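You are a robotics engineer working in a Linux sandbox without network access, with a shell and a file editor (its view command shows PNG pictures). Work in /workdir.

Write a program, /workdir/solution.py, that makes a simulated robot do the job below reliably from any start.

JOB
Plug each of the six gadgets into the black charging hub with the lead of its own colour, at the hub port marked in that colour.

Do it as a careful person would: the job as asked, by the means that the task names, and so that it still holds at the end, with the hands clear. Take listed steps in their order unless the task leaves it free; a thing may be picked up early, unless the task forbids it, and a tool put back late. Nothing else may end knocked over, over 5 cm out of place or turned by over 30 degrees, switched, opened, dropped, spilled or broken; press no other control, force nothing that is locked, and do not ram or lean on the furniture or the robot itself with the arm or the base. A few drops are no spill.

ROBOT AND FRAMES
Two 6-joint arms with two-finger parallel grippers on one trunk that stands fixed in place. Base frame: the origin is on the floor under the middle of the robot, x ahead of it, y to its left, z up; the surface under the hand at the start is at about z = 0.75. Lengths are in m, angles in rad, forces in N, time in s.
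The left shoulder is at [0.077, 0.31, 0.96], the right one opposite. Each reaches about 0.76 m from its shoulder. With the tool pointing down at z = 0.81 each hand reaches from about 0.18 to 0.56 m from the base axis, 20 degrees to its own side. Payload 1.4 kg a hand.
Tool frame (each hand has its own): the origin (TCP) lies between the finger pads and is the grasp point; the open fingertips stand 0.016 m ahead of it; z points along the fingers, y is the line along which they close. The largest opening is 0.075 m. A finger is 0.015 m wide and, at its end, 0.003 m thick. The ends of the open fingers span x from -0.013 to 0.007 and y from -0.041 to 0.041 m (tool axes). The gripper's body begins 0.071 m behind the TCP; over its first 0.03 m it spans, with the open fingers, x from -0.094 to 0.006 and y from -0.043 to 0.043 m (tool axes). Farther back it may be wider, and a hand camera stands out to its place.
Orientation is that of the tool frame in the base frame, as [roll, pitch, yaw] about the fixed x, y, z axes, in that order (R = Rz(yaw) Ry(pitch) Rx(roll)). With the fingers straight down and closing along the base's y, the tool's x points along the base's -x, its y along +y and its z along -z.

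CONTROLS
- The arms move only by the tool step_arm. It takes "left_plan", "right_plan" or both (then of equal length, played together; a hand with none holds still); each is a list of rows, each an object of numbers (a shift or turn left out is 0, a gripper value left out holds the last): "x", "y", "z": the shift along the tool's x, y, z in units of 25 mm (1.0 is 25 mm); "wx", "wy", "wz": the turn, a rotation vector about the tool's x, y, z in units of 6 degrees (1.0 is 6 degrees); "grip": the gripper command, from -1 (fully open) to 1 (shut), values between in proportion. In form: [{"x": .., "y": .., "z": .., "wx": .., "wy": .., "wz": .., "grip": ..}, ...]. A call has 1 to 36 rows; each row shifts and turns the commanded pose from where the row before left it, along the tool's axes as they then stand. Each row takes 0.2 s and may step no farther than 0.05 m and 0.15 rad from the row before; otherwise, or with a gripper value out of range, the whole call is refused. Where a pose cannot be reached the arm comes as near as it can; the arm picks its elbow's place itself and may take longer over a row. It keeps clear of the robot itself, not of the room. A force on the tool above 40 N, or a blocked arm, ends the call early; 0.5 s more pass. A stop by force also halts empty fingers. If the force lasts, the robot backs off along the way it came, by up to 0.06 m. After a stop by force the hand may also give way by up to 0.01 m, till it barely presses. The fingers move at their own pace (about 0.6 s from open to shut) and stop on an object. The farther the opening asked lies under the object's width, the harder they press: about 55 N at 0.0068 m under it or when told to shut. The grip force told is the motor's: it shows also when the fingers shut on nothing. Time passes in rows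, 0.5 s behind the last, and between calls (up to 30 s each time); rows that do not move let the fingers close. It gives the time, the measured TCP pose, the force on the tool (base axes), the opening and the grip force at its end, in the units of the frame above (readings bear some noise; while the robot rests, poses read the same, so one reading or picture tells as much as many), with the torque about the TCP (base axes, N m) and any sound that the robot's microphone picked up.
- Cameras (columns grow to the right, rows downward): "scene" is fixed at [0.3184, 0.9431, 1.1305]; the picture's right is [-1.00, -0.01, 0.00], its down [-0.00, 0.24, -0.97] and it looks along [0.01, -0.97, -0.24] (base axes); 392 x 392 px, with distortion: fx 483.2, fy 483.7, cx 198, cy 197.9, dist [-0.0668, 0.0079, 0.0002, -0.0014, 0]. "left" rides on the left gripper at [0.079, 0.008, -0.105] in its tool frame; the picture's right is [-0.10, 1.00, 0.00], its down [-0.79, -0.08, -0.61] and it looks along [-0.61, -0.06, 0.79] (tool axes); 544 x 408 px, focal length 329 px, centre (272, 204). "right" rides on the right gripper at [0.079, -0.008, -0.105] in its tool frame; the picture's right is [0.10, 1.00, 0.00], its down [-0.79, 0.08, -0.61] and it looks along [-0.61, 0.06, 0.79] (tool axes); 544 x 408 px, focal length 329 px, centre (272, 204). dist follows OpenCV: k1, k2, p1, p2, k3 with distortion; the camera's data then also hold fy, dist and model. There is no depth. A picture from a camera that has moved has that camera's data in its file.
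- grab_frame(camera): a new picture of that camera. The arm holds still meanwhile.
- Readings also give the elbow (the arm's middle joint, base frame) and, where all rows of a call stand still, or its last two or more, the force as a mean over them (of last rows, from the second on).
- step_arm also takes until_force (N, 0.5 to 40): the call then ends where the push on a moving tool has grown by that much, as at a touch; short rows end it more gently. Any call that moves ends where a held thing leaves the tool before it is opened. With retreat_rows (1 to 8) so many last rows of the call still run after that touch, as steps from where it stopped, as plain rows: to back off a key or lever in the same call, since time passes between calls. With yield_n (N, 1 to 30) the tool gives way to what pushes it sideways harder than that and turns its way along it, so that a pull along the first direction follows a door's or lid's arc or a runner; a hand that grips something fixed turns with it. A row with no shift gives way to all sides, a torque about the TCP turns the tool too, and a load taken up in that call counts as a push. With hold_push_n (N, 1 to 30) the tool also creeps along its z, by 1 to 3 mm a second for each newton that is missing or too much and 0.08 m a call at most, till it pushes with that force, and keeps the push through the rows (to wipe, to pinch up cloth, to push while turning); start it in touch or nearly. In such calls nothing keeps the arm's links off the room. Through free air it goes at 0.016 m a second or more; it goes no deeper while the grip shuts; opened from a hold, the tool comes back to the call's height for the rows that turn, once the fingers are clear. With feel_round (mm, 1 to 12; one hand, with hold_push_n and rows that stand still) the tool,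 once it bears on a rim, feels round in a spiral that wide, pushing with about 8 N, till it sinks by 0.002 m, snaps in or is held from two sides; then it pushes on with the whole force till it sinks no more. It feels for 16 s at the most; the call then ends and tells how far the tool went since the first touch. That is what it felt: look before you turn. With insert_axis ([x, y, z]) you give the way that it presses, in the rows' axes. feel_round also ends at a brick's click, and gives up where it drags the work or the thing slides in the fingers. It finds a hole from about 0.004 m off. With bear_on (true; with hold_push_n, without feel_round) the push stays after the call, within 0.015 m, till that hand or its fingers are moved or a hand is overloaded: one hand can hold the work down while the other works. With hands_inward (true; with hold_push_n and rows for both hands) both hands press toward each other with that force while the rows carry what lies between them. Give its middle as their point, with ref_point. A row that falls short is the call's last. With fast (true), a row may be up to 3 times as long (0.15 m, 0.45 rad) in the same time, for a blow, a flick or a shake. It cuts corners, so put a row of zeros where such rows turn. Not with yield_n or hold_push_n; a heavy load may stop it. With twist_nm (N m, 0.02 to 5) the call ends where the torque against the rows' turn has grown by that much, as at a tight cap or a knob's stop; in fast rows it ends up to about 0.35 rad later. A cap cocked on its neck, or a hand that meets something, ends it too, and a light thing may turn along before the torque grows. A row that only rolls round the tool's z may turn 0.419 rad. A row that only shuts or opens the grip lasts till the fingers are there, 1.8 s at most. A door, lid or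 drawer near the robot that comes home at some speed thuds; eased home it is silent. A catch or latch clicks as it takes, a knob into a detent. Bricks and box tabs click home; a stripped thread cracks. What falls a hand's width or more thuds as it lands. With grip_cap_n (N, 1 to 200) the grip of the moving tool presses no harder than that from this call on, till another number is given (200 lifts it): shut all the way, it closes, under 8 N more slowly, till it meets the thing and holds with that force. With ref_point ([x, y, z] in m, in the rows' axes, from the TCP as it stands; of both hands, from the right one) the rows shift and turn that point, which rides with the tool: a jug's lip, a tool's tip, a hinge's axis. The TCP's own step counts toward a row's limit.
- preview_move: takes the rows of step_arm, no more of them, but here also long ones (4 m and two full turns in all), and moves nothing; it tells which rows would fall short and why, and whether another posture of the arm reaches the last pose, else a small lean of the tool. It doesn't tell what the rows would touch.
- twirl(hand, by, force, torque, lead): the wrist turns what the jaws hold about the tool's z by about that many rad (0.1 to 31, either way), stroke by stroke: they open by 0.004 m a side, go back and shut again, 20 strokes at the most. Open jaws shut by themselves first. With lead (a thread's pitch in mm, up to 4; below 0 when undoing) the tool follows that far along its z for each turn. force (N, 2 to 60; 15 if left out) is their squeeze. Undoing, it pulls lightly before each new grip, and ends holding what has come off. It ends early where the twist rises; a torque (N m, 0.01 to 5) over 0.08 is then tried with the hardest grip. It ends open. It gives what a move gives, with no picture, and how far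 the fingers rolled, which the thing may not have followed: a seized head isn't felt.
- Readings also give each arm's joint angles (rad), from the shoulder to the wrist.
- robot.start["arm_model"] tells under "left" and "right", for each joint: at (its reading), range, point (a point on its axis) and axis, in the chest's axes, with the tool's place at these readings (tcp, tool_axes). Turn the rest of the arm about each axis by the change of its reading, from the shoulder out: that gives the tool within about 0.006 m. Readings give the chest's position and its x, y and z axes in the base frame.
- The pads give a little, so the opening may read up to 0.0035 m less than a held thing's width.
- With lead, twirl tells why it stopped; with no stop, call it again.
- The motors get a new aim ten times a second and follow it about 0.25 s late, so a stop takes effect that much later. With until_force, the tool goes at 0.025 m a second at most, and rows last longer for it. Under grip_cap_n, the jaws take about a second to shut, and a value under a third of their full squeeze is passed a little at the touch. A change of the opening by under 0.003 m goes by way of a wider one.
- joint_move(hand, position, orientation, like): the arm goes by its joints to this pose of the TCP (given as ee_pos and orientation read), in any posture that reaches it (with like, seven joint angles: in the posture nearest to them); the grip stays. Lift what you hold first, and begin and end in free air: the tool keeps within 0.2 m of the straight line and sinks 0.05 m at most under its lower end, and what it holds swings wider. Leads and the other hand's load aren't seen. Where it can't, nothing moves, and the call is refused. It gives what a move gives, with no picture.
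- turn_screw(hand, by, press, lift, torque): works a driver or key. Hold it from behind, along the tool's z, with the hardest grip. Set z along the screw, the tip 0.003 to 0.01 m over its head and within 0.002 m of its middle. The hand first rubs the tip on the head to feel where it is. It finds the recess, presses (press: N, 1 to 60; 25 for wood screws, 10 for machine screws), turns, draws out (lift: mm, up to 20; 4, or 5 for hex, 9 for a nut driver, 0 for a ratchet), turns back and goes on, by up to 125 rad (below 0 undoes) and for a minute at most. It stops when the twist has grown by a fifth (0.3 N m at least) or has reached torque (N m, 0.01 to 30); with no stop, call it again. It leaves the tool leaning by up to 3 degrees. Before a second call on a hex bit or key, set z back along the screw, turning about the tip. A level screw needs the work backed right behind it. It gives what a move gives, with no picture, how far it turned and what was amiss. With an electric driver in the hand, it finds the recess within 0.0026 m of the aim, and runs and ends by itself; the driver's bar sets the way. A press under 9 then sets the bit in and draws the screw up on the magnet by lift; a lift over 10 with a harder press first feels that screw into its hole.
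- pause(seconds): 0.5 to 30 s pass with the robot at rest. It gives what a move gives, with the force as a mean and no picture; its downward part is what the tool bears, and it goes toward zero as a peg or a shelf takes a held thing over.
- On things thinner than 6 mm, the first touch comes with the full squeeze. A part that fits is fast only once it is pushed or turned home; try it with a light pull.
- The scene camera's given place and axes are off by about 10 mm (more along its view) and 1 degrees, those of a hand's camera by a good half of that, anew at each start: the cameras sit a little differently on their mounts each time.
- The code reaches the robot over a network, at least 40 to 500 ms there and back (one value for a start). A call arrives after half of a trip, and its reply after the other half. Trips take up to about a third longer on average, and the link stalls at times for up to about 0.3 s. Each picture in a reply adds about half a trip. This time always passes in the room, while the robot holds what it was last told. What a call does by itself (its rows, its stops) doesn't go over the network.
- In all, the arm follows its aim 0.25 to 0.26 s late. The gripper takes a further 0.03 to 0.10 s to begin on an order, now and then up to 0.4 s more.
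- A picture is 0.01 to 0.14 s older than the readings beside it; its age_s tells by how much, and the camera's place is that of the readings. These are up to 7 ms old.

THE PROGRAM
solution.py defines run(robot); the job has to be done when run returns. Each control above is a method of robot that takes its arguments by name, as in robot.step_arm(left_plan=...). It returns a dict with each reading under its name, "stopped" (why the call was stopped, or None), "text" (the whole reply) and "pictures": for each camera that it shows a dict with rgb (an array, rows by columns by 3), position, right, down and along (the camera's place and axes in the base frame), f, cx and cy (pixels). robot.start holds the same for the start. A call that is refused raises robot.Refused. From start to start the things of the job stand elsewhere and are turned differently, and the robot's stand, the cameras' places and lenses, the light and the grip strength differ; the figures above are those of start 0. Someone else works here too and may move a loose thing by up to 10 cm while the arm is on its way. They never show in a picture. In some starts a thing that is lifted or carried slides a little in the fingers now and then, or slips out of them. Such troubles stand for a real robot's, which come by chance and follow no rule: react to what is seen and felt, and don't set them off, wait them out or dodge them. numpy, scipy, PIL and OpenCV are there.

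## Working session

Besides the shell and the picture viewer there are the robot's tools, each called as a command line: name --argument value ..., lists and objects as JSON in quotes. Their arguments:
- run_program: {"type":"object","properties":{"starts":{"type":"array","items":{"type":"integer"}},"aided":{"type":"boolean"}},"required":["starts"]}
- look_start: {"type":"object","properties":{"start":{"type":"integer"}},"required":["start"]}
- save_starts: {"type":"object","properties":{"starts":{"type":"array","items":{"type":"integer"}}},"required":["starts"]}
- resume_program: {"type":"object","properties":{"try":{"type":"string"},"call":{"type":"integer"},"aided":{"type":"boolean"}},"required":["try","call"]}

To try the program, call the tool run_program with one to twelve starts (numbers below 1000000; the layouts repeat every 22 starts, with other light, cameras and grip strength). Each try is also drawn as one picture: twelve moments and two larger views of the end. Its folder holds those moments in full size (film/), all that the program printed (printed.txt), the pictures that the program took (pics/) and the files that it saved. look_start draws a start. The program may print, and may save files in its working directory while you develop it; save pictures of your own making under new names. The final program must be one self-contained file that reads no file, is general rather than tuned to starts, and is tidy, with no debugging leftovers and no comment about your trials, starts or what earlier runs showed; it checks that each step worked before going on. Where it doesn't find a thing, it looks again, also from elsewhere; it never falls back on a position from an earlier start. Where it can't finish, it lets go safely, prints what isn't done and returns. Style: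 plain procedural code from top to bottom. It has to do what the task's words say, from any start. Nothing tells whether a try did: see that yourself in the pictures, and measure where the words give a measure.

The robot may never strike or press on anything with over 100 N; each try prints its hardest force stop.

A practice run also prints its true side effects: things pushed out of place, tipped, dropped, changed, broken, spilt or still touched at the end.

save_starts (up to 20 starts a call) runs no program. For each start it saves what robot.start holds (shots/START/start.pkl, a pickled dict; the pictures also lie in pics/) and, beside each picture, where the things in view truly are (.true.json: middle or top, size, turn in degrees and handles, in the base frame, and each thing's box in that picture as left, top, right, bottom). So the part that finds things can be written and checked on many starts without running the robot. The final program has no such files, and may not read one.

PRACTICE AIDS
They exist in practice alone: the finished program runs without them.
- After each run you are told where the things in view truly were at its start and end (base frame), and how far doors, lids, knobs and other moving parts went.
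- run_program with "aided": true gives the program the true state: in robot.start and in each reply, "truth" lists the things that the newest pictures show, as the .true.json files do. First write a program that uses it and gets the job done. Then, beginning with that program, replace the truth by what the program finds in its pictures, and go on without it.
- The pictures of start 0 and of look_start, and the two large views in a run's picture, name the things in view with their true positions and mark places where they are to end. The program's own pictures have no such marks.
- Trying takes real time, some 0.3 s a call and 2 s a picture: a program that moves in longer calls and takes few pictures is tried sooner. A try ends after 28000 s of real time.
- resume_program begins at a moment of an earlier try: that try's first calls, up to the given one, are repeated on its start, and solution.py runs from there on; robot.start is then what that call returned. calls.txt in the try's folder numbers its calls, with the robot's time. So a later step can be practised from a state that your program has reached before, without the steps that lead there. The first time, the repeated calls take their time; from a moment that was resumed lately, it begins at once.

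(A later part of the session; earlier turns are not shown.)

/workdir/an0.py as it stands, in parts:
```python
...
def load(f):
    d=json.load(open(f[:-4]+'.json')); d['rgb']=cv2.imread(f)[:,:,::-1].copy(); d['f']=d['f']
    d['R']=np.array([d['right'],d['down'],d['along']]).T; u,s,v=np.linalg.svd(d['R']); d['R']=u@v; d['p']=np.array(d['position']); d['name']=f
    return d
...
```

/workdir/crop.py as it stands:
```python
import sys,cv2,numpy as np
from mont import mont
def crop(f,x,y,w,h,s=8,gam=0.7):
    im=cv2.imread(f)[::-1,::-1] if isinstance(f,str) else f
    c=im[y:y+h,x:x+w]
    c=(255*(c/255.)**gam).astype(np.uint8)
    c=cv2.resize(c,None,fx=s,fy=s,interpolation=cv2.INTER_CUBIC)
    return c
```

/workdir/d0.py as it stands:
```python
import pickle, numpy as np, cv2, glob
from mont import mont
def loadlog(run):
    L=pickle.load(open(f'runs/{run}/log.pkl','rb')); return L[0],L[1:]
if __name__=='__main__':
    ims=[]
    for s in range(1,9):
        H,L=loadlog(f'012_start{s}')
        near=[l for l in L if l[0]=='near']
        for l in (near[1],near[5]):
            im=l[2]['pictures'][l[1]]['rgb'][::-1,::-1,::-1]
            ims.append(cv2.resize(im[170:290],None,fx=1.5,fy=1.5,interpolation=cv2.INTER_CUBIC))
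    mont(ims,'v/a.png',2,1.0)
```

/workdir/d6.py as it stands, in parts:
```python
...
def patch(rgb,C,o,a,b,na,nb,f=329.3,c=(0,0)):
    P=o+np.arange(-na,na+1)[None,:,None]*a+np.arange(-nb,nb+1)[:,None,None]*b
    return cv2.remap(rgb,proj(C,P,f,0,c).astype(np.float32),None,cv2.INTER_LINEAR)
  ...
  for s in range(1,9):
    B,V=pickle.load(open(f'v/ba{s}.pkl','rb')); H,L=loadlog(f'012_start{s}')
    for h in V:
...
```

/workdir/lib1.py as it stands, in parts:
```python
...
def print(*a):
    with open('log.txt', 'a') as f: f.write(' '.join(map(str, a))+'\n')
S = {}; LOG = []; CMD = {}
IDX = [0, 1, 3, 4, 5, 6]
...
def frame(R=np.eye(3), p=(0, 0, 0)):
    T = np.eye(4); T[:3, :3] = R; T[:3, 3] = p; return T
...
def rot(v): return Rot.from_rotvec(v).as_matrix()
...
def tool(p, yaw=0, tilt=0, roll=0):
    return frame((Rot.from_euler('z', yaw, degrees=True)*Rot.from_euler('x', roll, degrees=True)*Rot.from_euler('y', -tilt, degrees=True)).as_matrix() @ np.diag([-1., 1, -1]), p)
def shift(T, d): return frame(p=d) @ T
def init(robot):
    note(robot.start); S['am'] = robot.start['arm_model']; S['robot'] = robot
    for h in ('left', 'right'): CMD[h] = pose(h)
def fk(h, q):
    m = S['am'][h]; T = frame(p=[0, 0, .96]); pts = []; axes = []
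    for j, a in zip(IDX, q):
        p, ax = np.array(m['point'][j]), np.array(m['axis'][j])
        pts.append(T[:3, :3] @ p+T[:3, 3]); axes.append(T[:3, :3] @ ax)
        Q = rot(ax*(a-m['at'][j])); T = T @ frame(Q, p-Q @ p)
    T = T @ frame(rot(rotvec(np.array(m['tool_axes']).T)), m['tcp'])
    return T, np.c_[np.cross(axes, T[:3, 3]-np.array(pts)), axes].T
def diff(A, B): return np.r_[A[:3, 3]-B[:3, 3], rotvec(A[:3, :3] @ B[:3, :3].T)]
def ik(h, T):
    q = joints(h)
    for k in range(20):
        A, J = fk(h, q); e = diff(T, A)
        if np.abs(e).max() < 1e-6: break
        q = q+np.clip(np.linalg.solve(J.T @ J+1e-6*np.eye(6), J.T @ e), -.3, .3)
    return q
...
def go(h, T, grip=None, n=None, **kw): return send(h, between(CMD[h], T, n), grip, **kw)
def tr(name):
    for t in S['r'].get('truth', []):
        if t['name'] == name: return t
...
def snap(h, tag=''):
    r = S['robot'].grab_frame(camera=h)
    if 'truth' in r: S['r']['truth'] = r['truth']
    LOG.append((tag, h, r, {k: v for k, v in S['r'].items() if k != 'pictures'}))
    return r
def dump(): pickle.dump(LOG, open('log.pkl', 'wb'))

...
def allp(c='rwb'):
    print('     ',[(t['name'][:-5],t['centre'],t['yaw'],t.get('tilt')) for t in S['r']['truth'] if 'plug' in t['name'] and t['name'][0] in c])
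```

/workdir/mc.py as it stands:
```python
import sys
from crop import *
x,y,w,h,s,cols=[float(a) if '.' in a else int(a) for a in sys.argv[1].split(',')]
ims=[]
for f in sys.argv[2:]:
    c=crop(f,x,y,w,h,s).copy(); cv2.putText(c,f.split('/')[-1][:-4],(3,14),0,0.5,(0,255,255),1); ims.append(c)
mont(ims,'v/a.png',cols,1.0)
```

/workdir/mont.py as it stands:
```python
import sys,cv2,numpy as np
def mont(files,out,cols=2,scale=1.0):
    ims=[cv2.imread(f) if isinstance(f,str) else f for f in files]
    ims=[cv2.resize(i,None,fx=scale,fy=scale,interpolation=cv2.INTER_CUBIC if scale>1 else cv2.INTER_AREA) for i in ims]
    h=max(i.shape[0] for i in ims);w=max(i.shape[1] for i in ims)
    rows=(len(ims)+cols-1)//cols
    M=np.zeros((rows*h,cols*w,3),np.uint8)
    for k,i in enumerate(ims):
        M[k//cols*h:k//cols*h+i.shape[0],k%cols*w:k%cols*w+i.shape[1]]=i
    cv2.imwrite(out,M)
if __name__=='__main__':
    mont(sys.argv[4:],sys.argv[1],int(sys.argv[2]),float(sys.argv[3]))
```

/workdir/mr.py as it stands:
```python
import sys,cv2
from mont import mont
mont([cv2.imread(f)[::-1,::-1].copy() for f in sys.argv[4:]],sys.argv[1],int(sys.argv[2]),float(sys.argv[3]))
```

View /workdir/v/a.png

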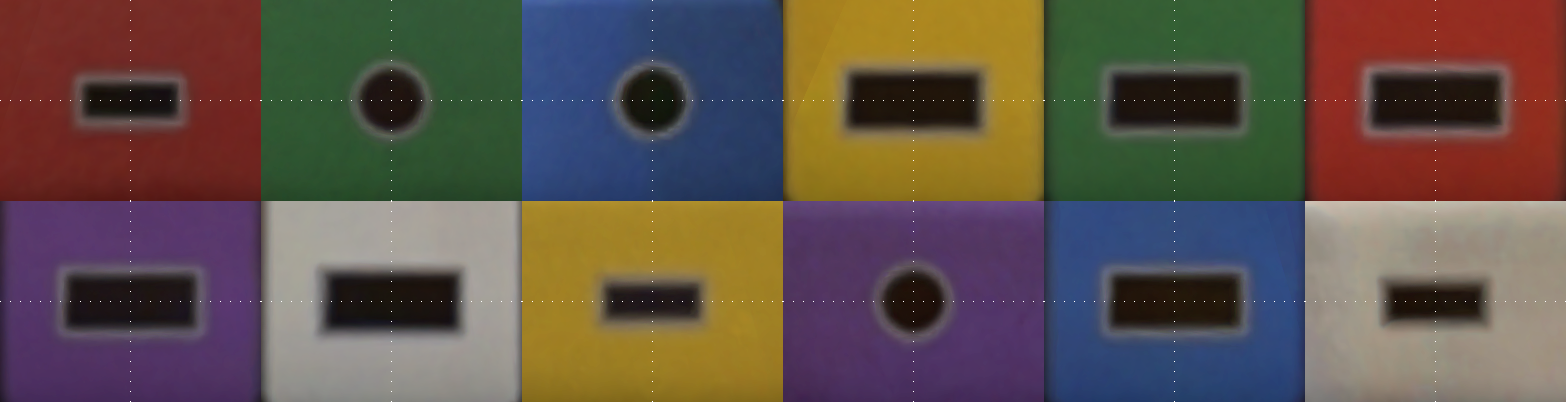

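```bash
cd /workdir; cat > d7.py <<'EOF'
from d6 import *
A={}
for s in range(1,9):
    B,V=pickle.load(open(f'v/ba{s}.pkl','rb')); H,L=loadlog(f'012_start{s}')
    for h in V:
        for v in V[h]:
            if v['tag']!='top': continue
            for t in H[3]['truth']:
                if 'plug' not in t['name']: continue
                P=np.array(t['centre']); d=v['C'][:3,3]-P
                if abs(d[1])<0.07:
                    for z in (0.773,0.7685):
                        P[2]=z; A.setdefault((t['name'],z),[]).append(patch(v['rgb'],v['C'],P,-B[:3,1]*1.25e-4,-B[:3,0]*1.25e-4,100,280,v['f'],v['c']))
    print(d)
ims=[]
for k in sorted(A):
    im=np.clip(np.median(A[k],0)[:,:,::-1]*1.2,0,255).astype(np.uint8).copy()
    im[::8,10]=255; im[::40,5:15]=255; im[280,::8]=255; cv2.putText(im,f'{k[0][:-5]} {k[1]} {len(A[k])}',(15,15),0,0.45,(255,255,255)); ims.append(im)
mont(ims[:8],'v/a.png',8,1.0)
EOF
python3 d7.py | tail -1; python3 mc.py 150,150,250,200,3,2 runs/011_start0/pics/046_right.png runs/007_start0/pics/026_right.png; cp v/a.png v/b.png; python3 d7.py > /dev/null
```

```text
[-0.1021 -0.3005  0.2694]
```

View /workdir/v/a.png

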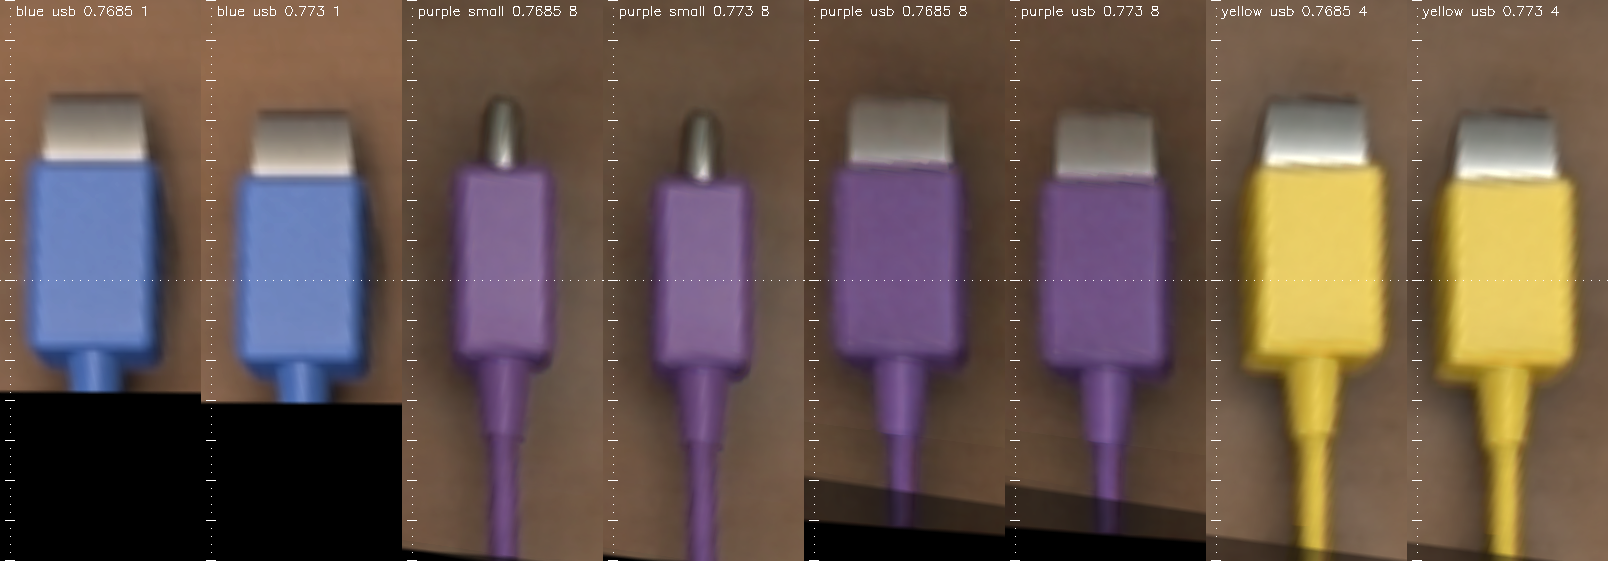

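View /workdir/v/b.png

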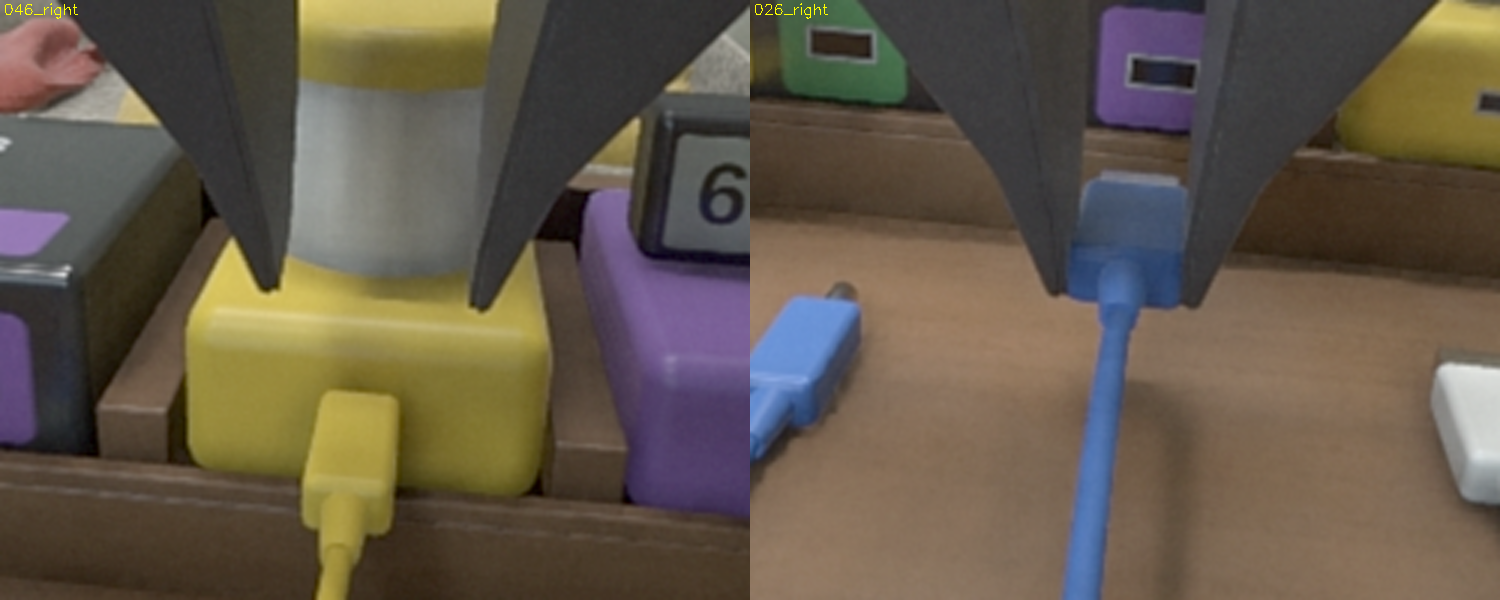

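```bash
cd /workdir; cat > d8.py <<'EOF'
from d3 import *
from lib1 import tool
H,L=loadlog('012_start1'); S['am']=H[2]; S['r']=L[4][3]; h='right'
rng=np.array(S['am'][h]['range'])[IDX]
def margin(T):
    q=lib1.ik(h,T); e=np.abs(diff(T,fk(h,q)[0])).max()
    m=np.minimum(q-rng[:,0],rng[:,1]-q)
    return (m.min(),m.argmin(),q) if e<1e-4 else (-1,9,q)
for z in (0.78,0.85):
 for tilt in (30,):
  for yaw in (-60,-30,0,30,60):
    o=f'z{z} tilt{tilt} yaw{yaw}: '
    for x in (0.30,0.35,0.40,0.45,0.50,0.545):
        ok=[y for y in np.arange(-0.5,0.3,0.01) if margin(tool([x,y,z],yaw,tilt))[0]>0.12]
        o+=f'{x}:[{min(ok):.2f},{max(ok):.2f}]j{margin(tool([x,max(ok)+0.01,z],yaw,tilt))[1]} ' if ok else '- '
    print(o)
print(margin(tool([0.45,0.05,0.78],0,30)),margin(tool([0.45,-0.3,0.78],0,30)))
PY={'red usb':-.30,'red small':-.25,'white small':-.19,'white usb':-.14,'blue usb':-.08,'blue small':-.03,'yellow small':.03,'yellow usb':.08,'purple small':.14,'purple usb':.19,'green usb':.25,'green small':.30}
import json
out=[]
for s in range(22):
    T=sum([json.load(open(f))['things'] for f in glob.glob(f'shots/{s}/pics/*.true.json')],[])
    A=np.array([[PY[t['name'][:-5]],*t['centre'][:2]] for t in T if 'plug' in t['name']])
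    a,b=np.polyfit(A[:,0],A[:,1],1); c,d=np.polyfit(A[:,0],A[:,2],1); y=np.arctan2(-a,c)
    out.append((s,round(b+0.063,3),round(d+0.063*y,3),round(np.degrees(y),1)))
print(' '.join('%d:(%.3f,%.3f,%.1f)'%o for o in out)); pickle.dump(out,open('layouts.pkl','wb'))
EOF
time python3 d8.py
```

```text
z0.78 tilt30 yaw-60: 0.3:[-0.50,-0.10]j5 0.35:[-0.50,-0.04]j5 0.4:[-0.50,0.01]j5 0.45:[-0.50,0.02]j3 0.5:[-0.50,-0.03]j3 0.545:[-0.50,-0.08]j9 
z0.78 tilt30 yaw-30: 0.3:[-0.50,0.16]j9 0.35:[-0.50,0.14]j9 0.4:[-0.50,0.12]j9 0.45:[-0.50,0.08]j9 0.5:[-0.50,0.04]j9 0.545:[-0.50,-0.01]j9 
z0.78 tilt30 yaw0: 0.3:[-0.50,0.21]j9 0.35:[-0.50,0.19]j9 0.4:[-0.50,0.16]j9 0.45:[-0.50,0.13]j9 0.5:[-0.50,0.09]j9 0.545:[-0.50,0.05]j9 
z0.78 tilt30 yaw30: 0.3:[-0.50,0.24]j9 0.35:[-0.50,0.22]j9 0.4:[-0.50,0.20]j9 0.45:[-0.50,0.16]j9 0.5:[-0.50,0.12]j9 0.545:[-0.50,0.07]j9 
z0.78 tilt30 yaw60: 0.3:[-0.50,0.26]j9 0.35:[-0.50,0.24]j9 0.4:[-0.50,0.21]j9 0.45:[-0.50,0.17]j9 0.5:[-0.50,0.12]j9 0.545:[-0.50,0.06]j9 
z0.85 tilt30 yaw-60: 0.3:[-0.50,-0.10]j5 0.35:[-0.50,-0.04]j5 0.4:[-0.50,0.01]j3 0.45:[-0.50,-0.02]j3 0.5:[-0.50,-0.06]j3 0.545:[-0.50,-0.11]j3 
z0.85 tilt30 yaw-30: 0.3:[-0.50,0.13]j3 0.35:[-0.50,0.12]j3 0.4:[-0.50,0.10]j9 0.45:[-0.50,0.07]j9 0.5:[-0.50,0.02]j9 0.545:[-0.50,-0.03]j9 
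z0.85 tilt30 yaw0: 0.3:[-0.50,0.19]j9 0.35:[-0.50,0.18]j9 0.4:[-0.50,0.15]j9 0.45:[-0.50,0.12]j9 0.5:[-0.50,0.08]j9 0.545:[-0.50,0.03]j9 
z0.85 tilt30 yaw30: 0.3:[-0.50,0.23]j9 0.35:[-0.50,0.21]j9 0.4:[-0.50,0.18]j9 0.45:[-0.50,0.15]j9 0.5:[-0.50,0.11]j9 0.545:[-0.50,0.05]j9 
z0.85 tilt30 yaw60: 0.3:[-0.50,0.25]j9 0.35:[-0.50,0.22]j9 0.4:[-0.50,0.19]j9 0.45:[-0.50,0.15]j9 0.5:[-0.50,0.10]j9 0.545:[-0.49,0.04]j9 
(np.float64(1.0050312939719284), np.int64(3), array([0.7927, 0.9376, 1.2882, 0.5309, 1.9348, 0.7209])) (np.float64(0.8754858479863139), np.int64(2), array([ 0.0001,  0.4625,  2.1788, -0.0233,  1.5708,  0.0001]))
0:(0.514,-0.015,0.5) 1:(0.482,-0.055,1.3) 2:(0.478,-0.064,1.9) 3:(0.540,0.096,0.3) 4:(0.515,0.040,1.3) 5:(0.470,-0.016,0.1) 6:(0.486,0.082,0.3) 7:(0.470,-0.061,0.2) 8:(0.487,0.082,-4.0) 9:(0.518,0.097,1.3) 10:(0.484,0.091,-3.4) 11:(0.521,0.100,1.3) 12:(0.474,-0.054,3.6) 13:(0.492,0.130,-3.1) 14:(0.477,0.092,1.3) 15:(0.545,-0.061,-2.6) 16:(0.474,0.136,-3.0) 17:(0.541,0.033,0.3) 18:(0.468,-0.002,0.4) 19:(0.533,0.040,-0.5) 20:(0.486,-0.012,3.1) 21:(0.533,-0.065,1.7)
real	0m14.689s
user	0m14.489s
sys	0m0.090s
```

```bash
cd /workdir; cat > pl.py <<'EOF'
import numpy as np, pickle, math, time, functools, sys
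import lib1
from lib1 import S,tool,fk,diff,frame,rot
from d0 import loadlog
H,L=loadlog('012_start1'); S['am']=H[2]; S['r']=L[4][3]
names=['Ru','Rs','Ws','Wu','Bu','Bs','Ys','Yu','Ps','Pu','Gu','Gs']
y0=[-.30,-.25,-.19,-.14,-.08,-.03,.03,.08,.14,.19,.25,.30]
goal=[.0825,.225,-.3,-.0495,.0495,.3,-.15,.0165,-.225,-.0825,-.0165,.15]
SEAT=-0.012; ROW=-0.105
def mk(B):
    @functools.lru_cache(None)
    def hands(x,y,yaw):
        out=set()
        for h,s in (('left',-1),('right',1)):
            p=B@[x-0.01,y,0,1]; a=s*yaw
            lim=np.interp(p[0],[.3,.35,.4,.45,.5,.545,.6],[.19,.18,.15,.12,.08,.03,-.05])+np.interp(a,[-60,-30,0,30,60],[-.14,-.05,0,.03,.03])-0.025
            if s*p[1]<lim: out.add(h)
        return out
    return hands
def hook(a,b):
    A=sorted(goal[2*a:2*a+2]); Bb=sorted(goal[2*b:2*b+2])
    return 1.5 if A[0]<Bb[1] and Bb[0]<A[1] else 8
HK=[[hook(a,b) for b in range(6)] for a in range(6)]
def swivel(p,m):
    return -math.copysign(min(60,max(0,280*(abs(m[1]-p[1])-0.105))),m[1]-p[1])
def spots(pos,lead):
    legs=[(-0.345,0),(0.345,0)]
    for j,(x,y) in enumerate(pos):
        if j//2!=lead:
            d=pos[j^1][1]-y
            legs.append((y+d*abs(d)*7*max(0,x-ROW),0.008 if x==SEAT else 0.010 if x<ROW+0.03 else 0))
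    legs.sort(); out=[]
    for (a,ma),(b,mb) in zip(legs,legs[1:]):
        a+=0.023+ma; b-=0.023+mb
        if b>a:
            n=int((b-a)/0.025)+1; out+=[(ROW,round(a+(b-a)*(k+.5)/n,3)) for k in range(n)]
    return out
def plan(hands,W=300):
    def H(p,yaw=0): return hands(round(p[0],2),round(p[1],2),round(yaw,-1))
    @functools.lru_cache(None)
    def left(a,p,m):
        t=0
        for i,u,v in ((2*a,p,m),(2*a+1,m,p)):
            if u[0]!=SEAT: t+=1+0.8*abs(goal[i]-u[1])+(not H(u)&H((SEAT,goal[i])) or abs(goal[i]-v[1])>0.3)
        return t
    def rest(pos,over):
        t=sum(left(a,pos[2*a],pos[2*a+1]) for a in range(6))
        for a,b in over:
            for i in (2*b,2*b+1):
                if pos[i][0]!=SEAT:
                    t+=sum(HK[a][b] for x,y in pos[2*a:2*a+2] if x==SEAT and (y-pos[i][1])*(y-goal[i])<0)
        return t
    beam=[(0,0,tuple((-0.063,y) for y in y0),frozenset(),())]; best=None
    while beam:
        nxt={}
        for _,cost,pos,over,path in beam:
            for a in range(6):
                sp=None
                for i in (2*a,2*a+1):
                    p,m=pos[i],pos[i^1]
                    if p[0]==SEAT: continue
                    sp=sp or spots(pos,a); hs=H(p,swivel(p,m))
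                    for d in [(SEAT,goal[i])]+sp:
                        span=math.dist(d,m)
                        if span>0.33 or (d[1]-m[1])*np.sign(goal[i]-goal[i^1])<0.04 or not hs&H(d): continue
                        c=cost+1+(max(0,span-0.25)/0.05)**2; ov=set(over)
                        lo,hi=sorted((d[1],m[1]))
                        for b in range(6):
                            if b==a: continue
                            u,v=pos[2*b],pos[2*b+1]
                            if (b,a) in over:
                                c+=0.2 if u[0]==v[0]==SEAT else 1.5
                                c+=sum(HK[a][b] for x,y in (u,v) if (y-p[1])*(y-d[1])<0)
                            if d[0]==SEAT: c+=sum(2 for x,y in (u,v) if x!=SEAT and abs(y-d[1])<0.02)
                            if hi<min(u[1],v[1]) or lo>max(u[1],v[1]): ov-={(a,b),(b,a)}
                            elif (b,a) not in ov: ov.add((a,b))
                        q=pos[:i]+(d,)+pos[i+1:]; ov=frozenset(ov); f=c+rest(q,ov)
                        key=(tuple((x,round(y/0.04)) for x,y in q),ov)
                        if (best is None or f<best[0]) and (key not in nxt or f<nxt[key][0]): nxt[key]=(f,c,q,ov,path+((i,d,min(hs&H(d)),round(c-cost-1,1)),))
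        beam=sorted(nxt.values(),key=lambda n:n[0])[:W]
        for n in beam:
            if n[0]==n[1] and (best is None or n[0]<best[0]): best=n
    return best
def job(l):
    s,x,y,a=l; t=time.time(); b=plan(mk(frame(rot([0,0,np.radians(a)]),[x,y,0])),int(sys.argv[1]))
    return f'{s} ({x},{y}) {time.time()-t:.0f}s cost {b[0]:.1f} n {len(b[4])}: '+' '.join(names[i]+('!' if d[0]==SEAT else '%+.0f'%(d[1]*100))+h[0]+(f'[{c}]' if c else '') for i,d,h,c in b[4])
if __name__=='__main__':
    from multiprocessing import Pool
    LY=pickle.load(open('layouts.pkl','rb'))
    for o in Pool(2).imap(job,[LY[k] for k in (0,2,3,6,15,16,17,18)]): print(o)
EOF
python3 pl.py 300; python3 pl.py 2000
```

```text
0 (0.514,-0.015) 6s cost 28.6 n 26: Ps+0l Pu+6l Bs+16l Bu+11l Wu!r Ps-15r Pu!r Ys-12r Yu!l Gu+7l Gs+20l Gu!l Gs+7l Bs!l Gs!l Bu!l[0.2] Rs-3r[0.2] Ru-22r Rs+5l[0.1] Ru-3r Rs!l[0.2] Ru!l Ys-3r[0.2] Ws!r[1.5] Ps!r Ys!r[0.2]
2 (0.478,-0.064) 8s cost 28.7 n 25: Rs-6r Ru-11r Rs+11l Ru+6r Ws!r Ps-6l Pu+0l Ps!r Rs!l Ru+11l Gu+6l Gs!l Pu-18r Bs+18l[0.1] Bu-0l Bs+26l[0.1] Bu+18l Wu!r[1.5] Pu!r Bs!l Ys!r[1.5] Gu!l Yu!l[0.2] Bu!l Ru!l[0.4]
3 (0.54,0.096) 7s cost 30.1 n 26: Rs-6r Ru-11r Rs+11l Ru+6l Ws!r Ps-6l Pu+0l Ps!r Rs!l Ru+11l Gu+6l Gs!l Pu-18l Gu+0l Bs+18l Bu+6l Bs!l[0.1] Wu!l[1.5] Pu!l Bu+18l Gu!l Ys-15l[1.7] Yu!l[0.2] Bu!l Ys!r[0.2] Ru!l[0.4]
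6 (0.486,0.082) 8s cost 28.7 n 25: Rs-6r Ru-11r Rs+11l Ru+6l Ps-6l Pu+0l Rs!l Ws!r Ru+11l Gu+6l Gs!l Ps!r Pu-18l Bs+18l[0.1] Bu-0l Bs+26l[0.1] Bu+18l Bs!l Wu!l[1.5] Pu!l Ys!l[1.5] Gu!l Yu!l[0.2] Bu!l Ru!l[0.4]
15 (0.545,-0.061) 7s cost 27.5 n 25: Ps+0l Pu+6l Bs+16r Bu+11r Wu!r Ps-15r Pu!r Ys-12r Yu!r Bu!l Bs+22l Gu+11l Gs!l Gu!r Rs-3r[0.2] Ru-22r Rs+4r Ru-3r Bs!l[0.2] Rs!l[0.2] Ru!l Ys-3r[0.2] Ws!r[1.5] Ps!r Ys!r[0.2]
16 (0.474,0.136) 8s cost 28.7 n 25: Rs-6l Ru-11l Rs+11l Ru+6l Ps-6l Pu+0l Rs!l Ws!r Ru+11l Gu+6l Gs!l Ps!l Pu-18l Bs+18l[0.1] Bu-0l Bs+26l[0.1] Bu+18l Bs!l Wu!l[1.5] Pu!l Ys!l[1.5] Gu!l Yu!l[0.2] Bu!l Ru!l[0.4]
17 (0.541,0.033) 6s cost 28.6 n 26: Ps+0l Pu+6l Bs+16l Bu+11l Wu!r Ps-15r Pu!r Ys-12l Yu!l Gu+7l Gs+20l Gu!l Gs+7l Bs!l Gs!l Bu!l[0.2] Rs-3r[0.2] Ru-22r Rs+5l[0.1] Ru-3r Rs!l[0.2] Ru!l Ys-3l[0.2] Ws!r[1.5] Ps!r Ys!r[0.2]
18 (0.468,-0.002) 8s cost 28.7 n 25: Rs-6r Ru-11r Rs+11l Ru+6l Ws!r Ps-6l Pu+0l Ps!r Rs!l Ru+11l Gu+6l Gs!l Pu-18r Bs+18l[0.1] Bu-0l Bs+26l[0.1] Bu+18l Wu!r[1.5] Pu!r Bs!l Ys!r[1.5] Gu!l Yu!l[0.2] Bu!l Ru!l[0.4]
0 (0.514,-0.015) 46s cost 25.0 n 22: Ps+0l Pu+6l Rs-6r Ru-11r Rs+16l[0.1] Ru+11l Ws!r Rs!l Ru+16l Bs+19l[0.2] Bu+11l Wu!r Ps!r[0.8] Pu!r Ys!r Yu!l Bu!l Ru!l[1.5] Gu+3l[0.2] Gs!l Gu!l Bs!l[0.2]
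2 (0.478,-0.064) 57s cost 28.3 n 25: Rs-6r Ru-11r Rs+6l Ps-6l Pu+0l Ws!r Ps!r Gu+11l Gs+19l Pu-18r Ru+0r Rs!l Bs+15l Bu+6l Bs!l[0.1] Bu+24l Ru+15l Wu!r[1.5] Ys!r Yu!l Gu!l[1.5] Ru!l Gs!l[0.2] Bu!l Pu!r
3 (0.54,0.096) 60s cost 29.9 n 26: Rs-6r Ru-11r Rs+11l Ru+6l Ps-6l Pu+0l Ws!r Ps!r Rs!l Ru+11l Gu+6l Gs!l Pu-18l Bs+18l[0.1] Bu-0l Bs+26l[0.1] Bu+18l Bs!l Wu!l[1.5] Pu!l Ys-15l[1.5] Gu!l Yu!l[0.2] Bu!l Ys!r[0.2] Ru!l[0.4]
6 (0.486,0.082) 55s cost 28.3 n 25: Rs-6r Ru-11r Rs+6l Ps-6l Pu+0l Ws!r Ps!r Gu+11l Gs+19l Pu-18l Ru+0l Rs!l Bs+15l Bu+6l Bs!l[0.1] Bu+24l Ru+15l Wu!l[1.5] Ys!l Yu!l Gu!l[1.5] Ru!l Gs!l[0.2] Bu!l Pu!l
15 (0.545,-0.061) 50s cost 27.5 n 25: Ps+0l Pu+6l Bs+16r Bu+11r Wu!r Ps-15r Pu!r Bs+22l Ys-12r Yu!r Bu!l Gu+11l Gs!l Gu!r Rs-3r[0.2] Ru-22r Rs+4r Ru-3r Bs!l[0.2] Rs!l[0.2] Ru!l Ys-3r[0.2] Ws!r[1.5] Ps!r Ys!r[0.2]
16 (0.474,0.136) 55s cost 28.3 n 25: Rs-6l Ru-11l Rs+6l Ps-6l Pu+0l Ws!r Ps!l Gu+11l Gs+19l Pu-18l Ru+0l Rs!l Bs+15l Bu+6l Bs!l[0.1] Bu+24l Ru+15l Wu!l[1.5] Ys!l Yu!l Gu!l[1.5] Ru!l Gs!l[0.2] Bu!l Pu!l
17 (0.541,0.033) 49s cost 25.0 n 22: Ps+0l Pu+6l Rs-6r Ru-11r Rs+16l[0.1] Ru+11l Ws!r Rs!l Ru+16l Bs+19l[0.2] Bu+11l Wu!r Ps!r[0.8] Pu!r Ys!r Yu!l Bu!l Ru!l[1.5] Gu+3l[0.2] Gs!l Gu!l Bs!l[0.2]
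18 (0.468,-0.002) 58s cost 28.3 n 25: Rs-6r Ru-11r Rs+6l Ps-6l Pu+0l Ws!r Ps!r Gu+11l Gs+19l Pu-18r Ru+0l Rs!l Bs+15l Bu+6l Bs!l[0.1] Bu+24l Ru+15l Wu!r[1.5] Ys!r Yu!l Gu!l[1.5] Ru!l Gs!l[0.2] Bu!l Pu!r
```

```bash
cd /workdir && cat lib1.py > solution.py && cat >> solution.py <<'EOF'
def grab(h,p,roll):
    go(h,tool([*p,0.83],0.7,30,roll),grip=0.035)
    go(h,shift(CMD[h],[0,0,-0.051]),n=6)
    go(h,CMD[h],grip=0)
def rep(tag):
    a,b=tr('blue small plug'),tr('blue usb plug')
    print(tag,S['r']['clock'],*[t and (t['centre'],t.get('yaw'),t.get('tilt'),t.get('foot_top_z')) for t in (a,b)])
def run(robot):
    init(robot); h='right'
    go('left',tool([0.33,0.33,1.0],-75,45),grip=0.075)
    grab(h,[0.438,-0.041],2.8); snap('left'); T0=CMD[h].copy()
    def to(x,y,z,tag,pic=False):
        go(h,shift(T0,[x,y,z]))
        if pic: snap('left')
        rep(tag)
    for z in (.05,.1,.15,.2,.25,.3,.35,.38): to(0,-0.05*min(1,z/.25),z,'up',z in(.15,.25,.38))
    to(0,-0.25,.38,'side'); to(0,-0.05,.38,'side')
    for k in range(3): to(0,-0.05,.38,'wait')
    for y,z in ((-.05,.33),(-.05,.29),(-.02,.25),(.02,.2),(.05,.15),(.07,.1),(.08,.04)): to(0,y,z,'down',z in (.25,.15,.04))
    to(0,.03,.2,'up'); to(0,-.05,.3,'up'); to(0,-.05,.38,'up')
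    for z in (.3,.25,.2,.15,.1,.05,.005): to(0,-0.05*min(1,z/.25),z,'down',z in(.2,.1,.005))
    allp('rby')
EOF
```

```text
(no output)
```

run_program --starts '[0]' --aided true

```text
start 0: the program ran to its end; ended at 47 s after 44 calls; force stops 0; side effects: cb blue lead b is still touched; picture: runs/014_start0/film.png
truly, at the start (base frame, m): blue lead middle [0.338, -0.072, 0.766]; blue usb plug middle [0.452, -0.096, 0.768], turned -89.0 degrees; blue small plug middle [0.452, -0.046, 0.768], turned -89.0 degrees; red lead middle [0.34, -0.293, 0.766]; red usb plug middle [0.454, -0.316, 0.768], turned -89.0 degrees; red small plug middle [0.453, -0.266, 0.768], turned -89.0 degrees; green lead middle [0.335, 0.257, 0.766]; green usb plug middle [0.449, 0.234, 0.768], turned -89.0 degrees; green small plug middle [0.449, 0.284, 0.768], turned -89.0 degrees; yellow lead middle [0.337, 0.037, 0.766]; yellow usb plug middle [0.451, 0.064, 0.768], turned -89.0 degrees; yellow small plug middle [0.45, 0.014, 0.768], turned -89.0 degrees; purple lead middle [0.335, 0.147, 0.766]; purple usb plug middle [0.45, 0.174, 0.768], turned -89.0 degrees; purple small plug middle [0.45, 0.124, 0.768], turned -89.0 degrees; white lead middle [0.339, -0.183, 0.766]
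truly, at the end (base frame, m): blue lead middle [0.32, -0.08, 0.766]; blue usb plug middle [0.44, -0.11, 0.768], turned -94.0 degrees; blue small plug middle [0.428, -0.063, 0.769], turned -89.0 degrees; red lead middle [0.34, -0.293, 0.766]; green lead middle [0.335, 0.257, 0.766]; green usb plug middle [0.449, 0.234, 0.768], turned -89.0 degrees; green small plug middle [0.449, 0.284, 0.768], turned -89.0 degrees; yellow lead middle [0.337, 0.037, 0.766]; yellow usb plug middle [0.451, 0.064, 0.768], turned -89.0 degrees; yellow small plug middle [0.45, 0.014, 0.768], turned -89.0 degrees; purple lead middle [0.335, 0.147, 0.766]; purple usb plug middle [0.45, 0.174, 0.768], turned -89.0 degrees; purple small plug middle [0.45, 0.124, 0.768], turned -89.0 degrees; white lead middle [0.339, -0.183, 0.766]; white usb plug middle [0.453, -0.156, 0.768], turned -89.0 degrees; charging board middle [0.421, -0.017, 0.781], turned -89.0 degrees
```

```bash
cd /workdir; cat runs/014*/log.txt; python3 mr.py v/a.png 3 1.0 $(ls runs/014_start0/pics/*left.png | tail -9)
```

```text
up 10.5 ([0.446, -0.057, 0.808], -89.0, 89, [0.803, 0.813]) ([0.452, -0.096, 0.768], -89.0, 90, [0.764, 0.773])
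up 11.6 ([0.446, -0.068, 0.859], -89.0, 89, [0.854, 0.864]) ([0.453, -0.097, 0.768], -88.0, 90, [0.764, 0.773])
up 12.7 ([0.446, -0.075, 0.908], -89.0, 89, [0.903, 0.913]) ([0.453, -0.097, 0.769], -87.0, 90, [0.764, 0.773])
up 14.1 ([0.447, -0.085, 0.958], -89.0, 89, [0.953, 0.963]) ([0.453, -0.097, 0.77], -87.0, 86, [0.763, 0.777])
up 15.2 ([0.447, -0.094, 1.007], -89.0, 89, [1.003, 1.012]) ([0.456, -0.1, 0.775], -90.0, 68, [0.761, 0.789])
up 16.6 ([0.447, -0.094, 1.061], -89.0, 90, [1.057, 1.066]) ([0.459, -0.102, 0.779], -100.0, 56, [0.76, 0.798])
     ['right hand out of reach, approached as far as the arm can: row 2 (row 2: joint 4 at its end (1 is at the shoulder); short by 0.015 m and 0.0 rad)']
up 17.8 ([0.456, -0.089, 1.098], -89.0, 91, [1.093, 1.103]) ([0.464, -0.102, 0.783], -122.0, 43, [0.761, 0.804])
     ['right hand out of reach, approached as far as the arm can: row 1 (row 1: joint 4 at its end (1 is at the shoulder); short by 0.021 m and 0.017 rad)']
up 18.7 ([0.457, -0.088, 1.103], -89.0, 92, [1.098, 1.109]) ([0.465, -0.103, 0.784], -140.0, 39, [0.762, 0.806])
     ['right hand out of reach, approached as far as the arm can: row 5 (row 5: joint 4 at its end (1 is at the shoulder); short by 0.029 m and 0.017 rad)']
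side 20.7 ([0.444, -0.211, 1.121], -89.0, 88, [1.116, 1.126]) ([0.462, -0.123, 0.783], 177.0, 41, [0.761, 0.805])
     ['right hand out of reach, approached as far as the arm can: row 1 (row 1: joint 4 at its end (1 is at the shoulder); short by 0.021 m and 0.0 rad)']
side 21.6 ([0.445, -0.202, 1.124], -89.0, 89, [1.119, 1.129]) ([0.456, -0.132, 0.782], 158.0, 41, [0.761, 0.803])
     ['right hand out of reach, approached as far as the arm can: row 1 (row 1: joint 4 at its end (1 is at the shoulder); short by 0.019 m and 0.0 rad)']
wait 22.5 ([0.443, -0.192, 1.125], -88.0, 89, [1.12, 1.13]) ([0.455, -0.134, 0.782], 152.0, 40, [0.761, 0.802])
     ['right hand out of reach, approached as far as the arm can: row 1 (row 1: joint 4 at its end (1 is at the shoulder); short by 0.017 m and 0.0 rad)']
wait 23.4 ([0.442, -0.185, 1.125], -89.0, 89, [1.12, 1.13]) ([0.454, -0.134, 0.782], 148.0, 40, [0.761, 0.802])
     ['right hand out of reach, approached as far as the arm can: row 1 (row 1: joint 4 at its end (1 is at the shoulder); short by 0.012 m and 0.017 rad)']
wait 24.4 ([0.443, -0.174, 1.122], -89.0, 89, [1.117, 1.126]) ([0.453, -0.134, 0.782], 146.0, 40, [0.761, 0.802])
down 25.8 ([0.442, -0.098, 1.094], -89.0, 89, [1.089, 1.099]) ([0.447, -0.128, 0.782], 140.0, 46, [0.761, 0.803])
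down 27.0 ([0.441, -0.098, 1.049], -89.0, 88, [1.043, 1.054]) ([0.442, -0.124, 0.778], 137.0, 63, [0.761, 0.796])
down 28.1 ([0.441, -0.07, 1.015], -89.0, 89, [1.01, 1.02]) ([0.44, -0.119, 0.775], 170.0, 74, [0.762, 0.788])
down 29.7 ([0.44, -0.032, 0.963], -89.0, 89, [0.958, 0.969]) ([0.439, -0.117, 0.772], -168.0, 90, [0.764, 0.78])
down 30.8 ([0.441, -0.003, 0.912], -89.0, 89, [0.907, 0.917]) ([0.44, -0.117, 0.772], -119.0, 90, [0.764, 0.78])
down 32.2 ([0.441, 0.017, 0.861], -89.0, 89, [0.856, 0.866]) ([0.441, -0.113, 0.773], -127.0, 90, [0.764, 0.781])
down 33.5 ([0.442, 0.025, 0.804], -89.0, 89, [0.799, 0.809]) ([0.443, -0.103, 0.771], -122.0, 90, [0.764, 0.777])
up 35.7 ([0.44, -0.02, 0.954], -89.0, 89, [0.949, 0.96]) ([0.443, -0.101, 0.769], -118.0, 90, [0.764, 0.773])
up 37.4 ([0.442, -0.097, 1.057], -89.0, 88, [1.052, 1.062]) ([0.445, -0.108, 0.778], -123.0, 58, [0.76, 0.796])
     ['right hand out of reach, approached as far as the arm can: row 2 (row 2: joint 4 at its end (1 is at the shoulder); short by 0.02 m and 0.0 rad)']
up 38.5 ([0.449, -0.092, 1.099], -89.0, 91, [1.094, 1.104]) ([0.449, -0.115, 0.783], -141.0, 44, [0.761, 0.804])
down 39.7 ([0.436, -0.101, 1.056], -89.0, 87, [1.05, 1.062]) ([0.445, -0.118, 0.78], -144.0, 57, [0.761, 0.799])
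down 40.8 ([0.434, -0.103, 1.008], -89.0, 87, [1.002, 1.014]) ([0.441, -0.12, 0.776], -145.0, 72, [0.761, 0.791])
down 42.0 ([0.434, -0.096, 0.958], -89.0, 87, [0.952, 0.964]) ([0.439, -0.122, 0.772], -103.0, 90, [0.764, 0.78])
down 43.3 ([0.432, -0.088, 0.91], -89.0, 87, [0.905, 0.916]) ([0.439, -0.122, 0.772], -79.0, 90, [0.764, 0.78])
down 44.5 ([0.431, -0.078, 0.861], -89.0, 87, [0.855, 0.866]) ([0.44, -0.121, 0.773], -87.0, 90, [0.764, 0.781])
down 45.9 ([0.429, -0.07, 0.811], -89.0, 87, [0.806, 0.817]) ([0.44, -0.113, 0.772], -93.0, 90, [0.764, 0.78])
down 47.0 ([0.428, -0.063, 0.769], -89.0, 87, [0.763, 0.775]) ([0.44, -0.11, 0.768], -94.0, 90, [0.764, 0.773])
      [('blue usb', [0.44, -0.11, 0.768], -94.0, 90), ('blue small', [0.428, -0.063, 0.769], -89.0, 87), ('red usb', [0.454, -0.316, 0.768], -89.0, 90), ('red small', [0.453, -0.266, 0.768], -89.0, 90), ('yellow usb', [0.451, 0.064, 0.768], -89.0, 90), ('yellow small', [0.45, 0.014, 0.768], -89.0, 90)]
```

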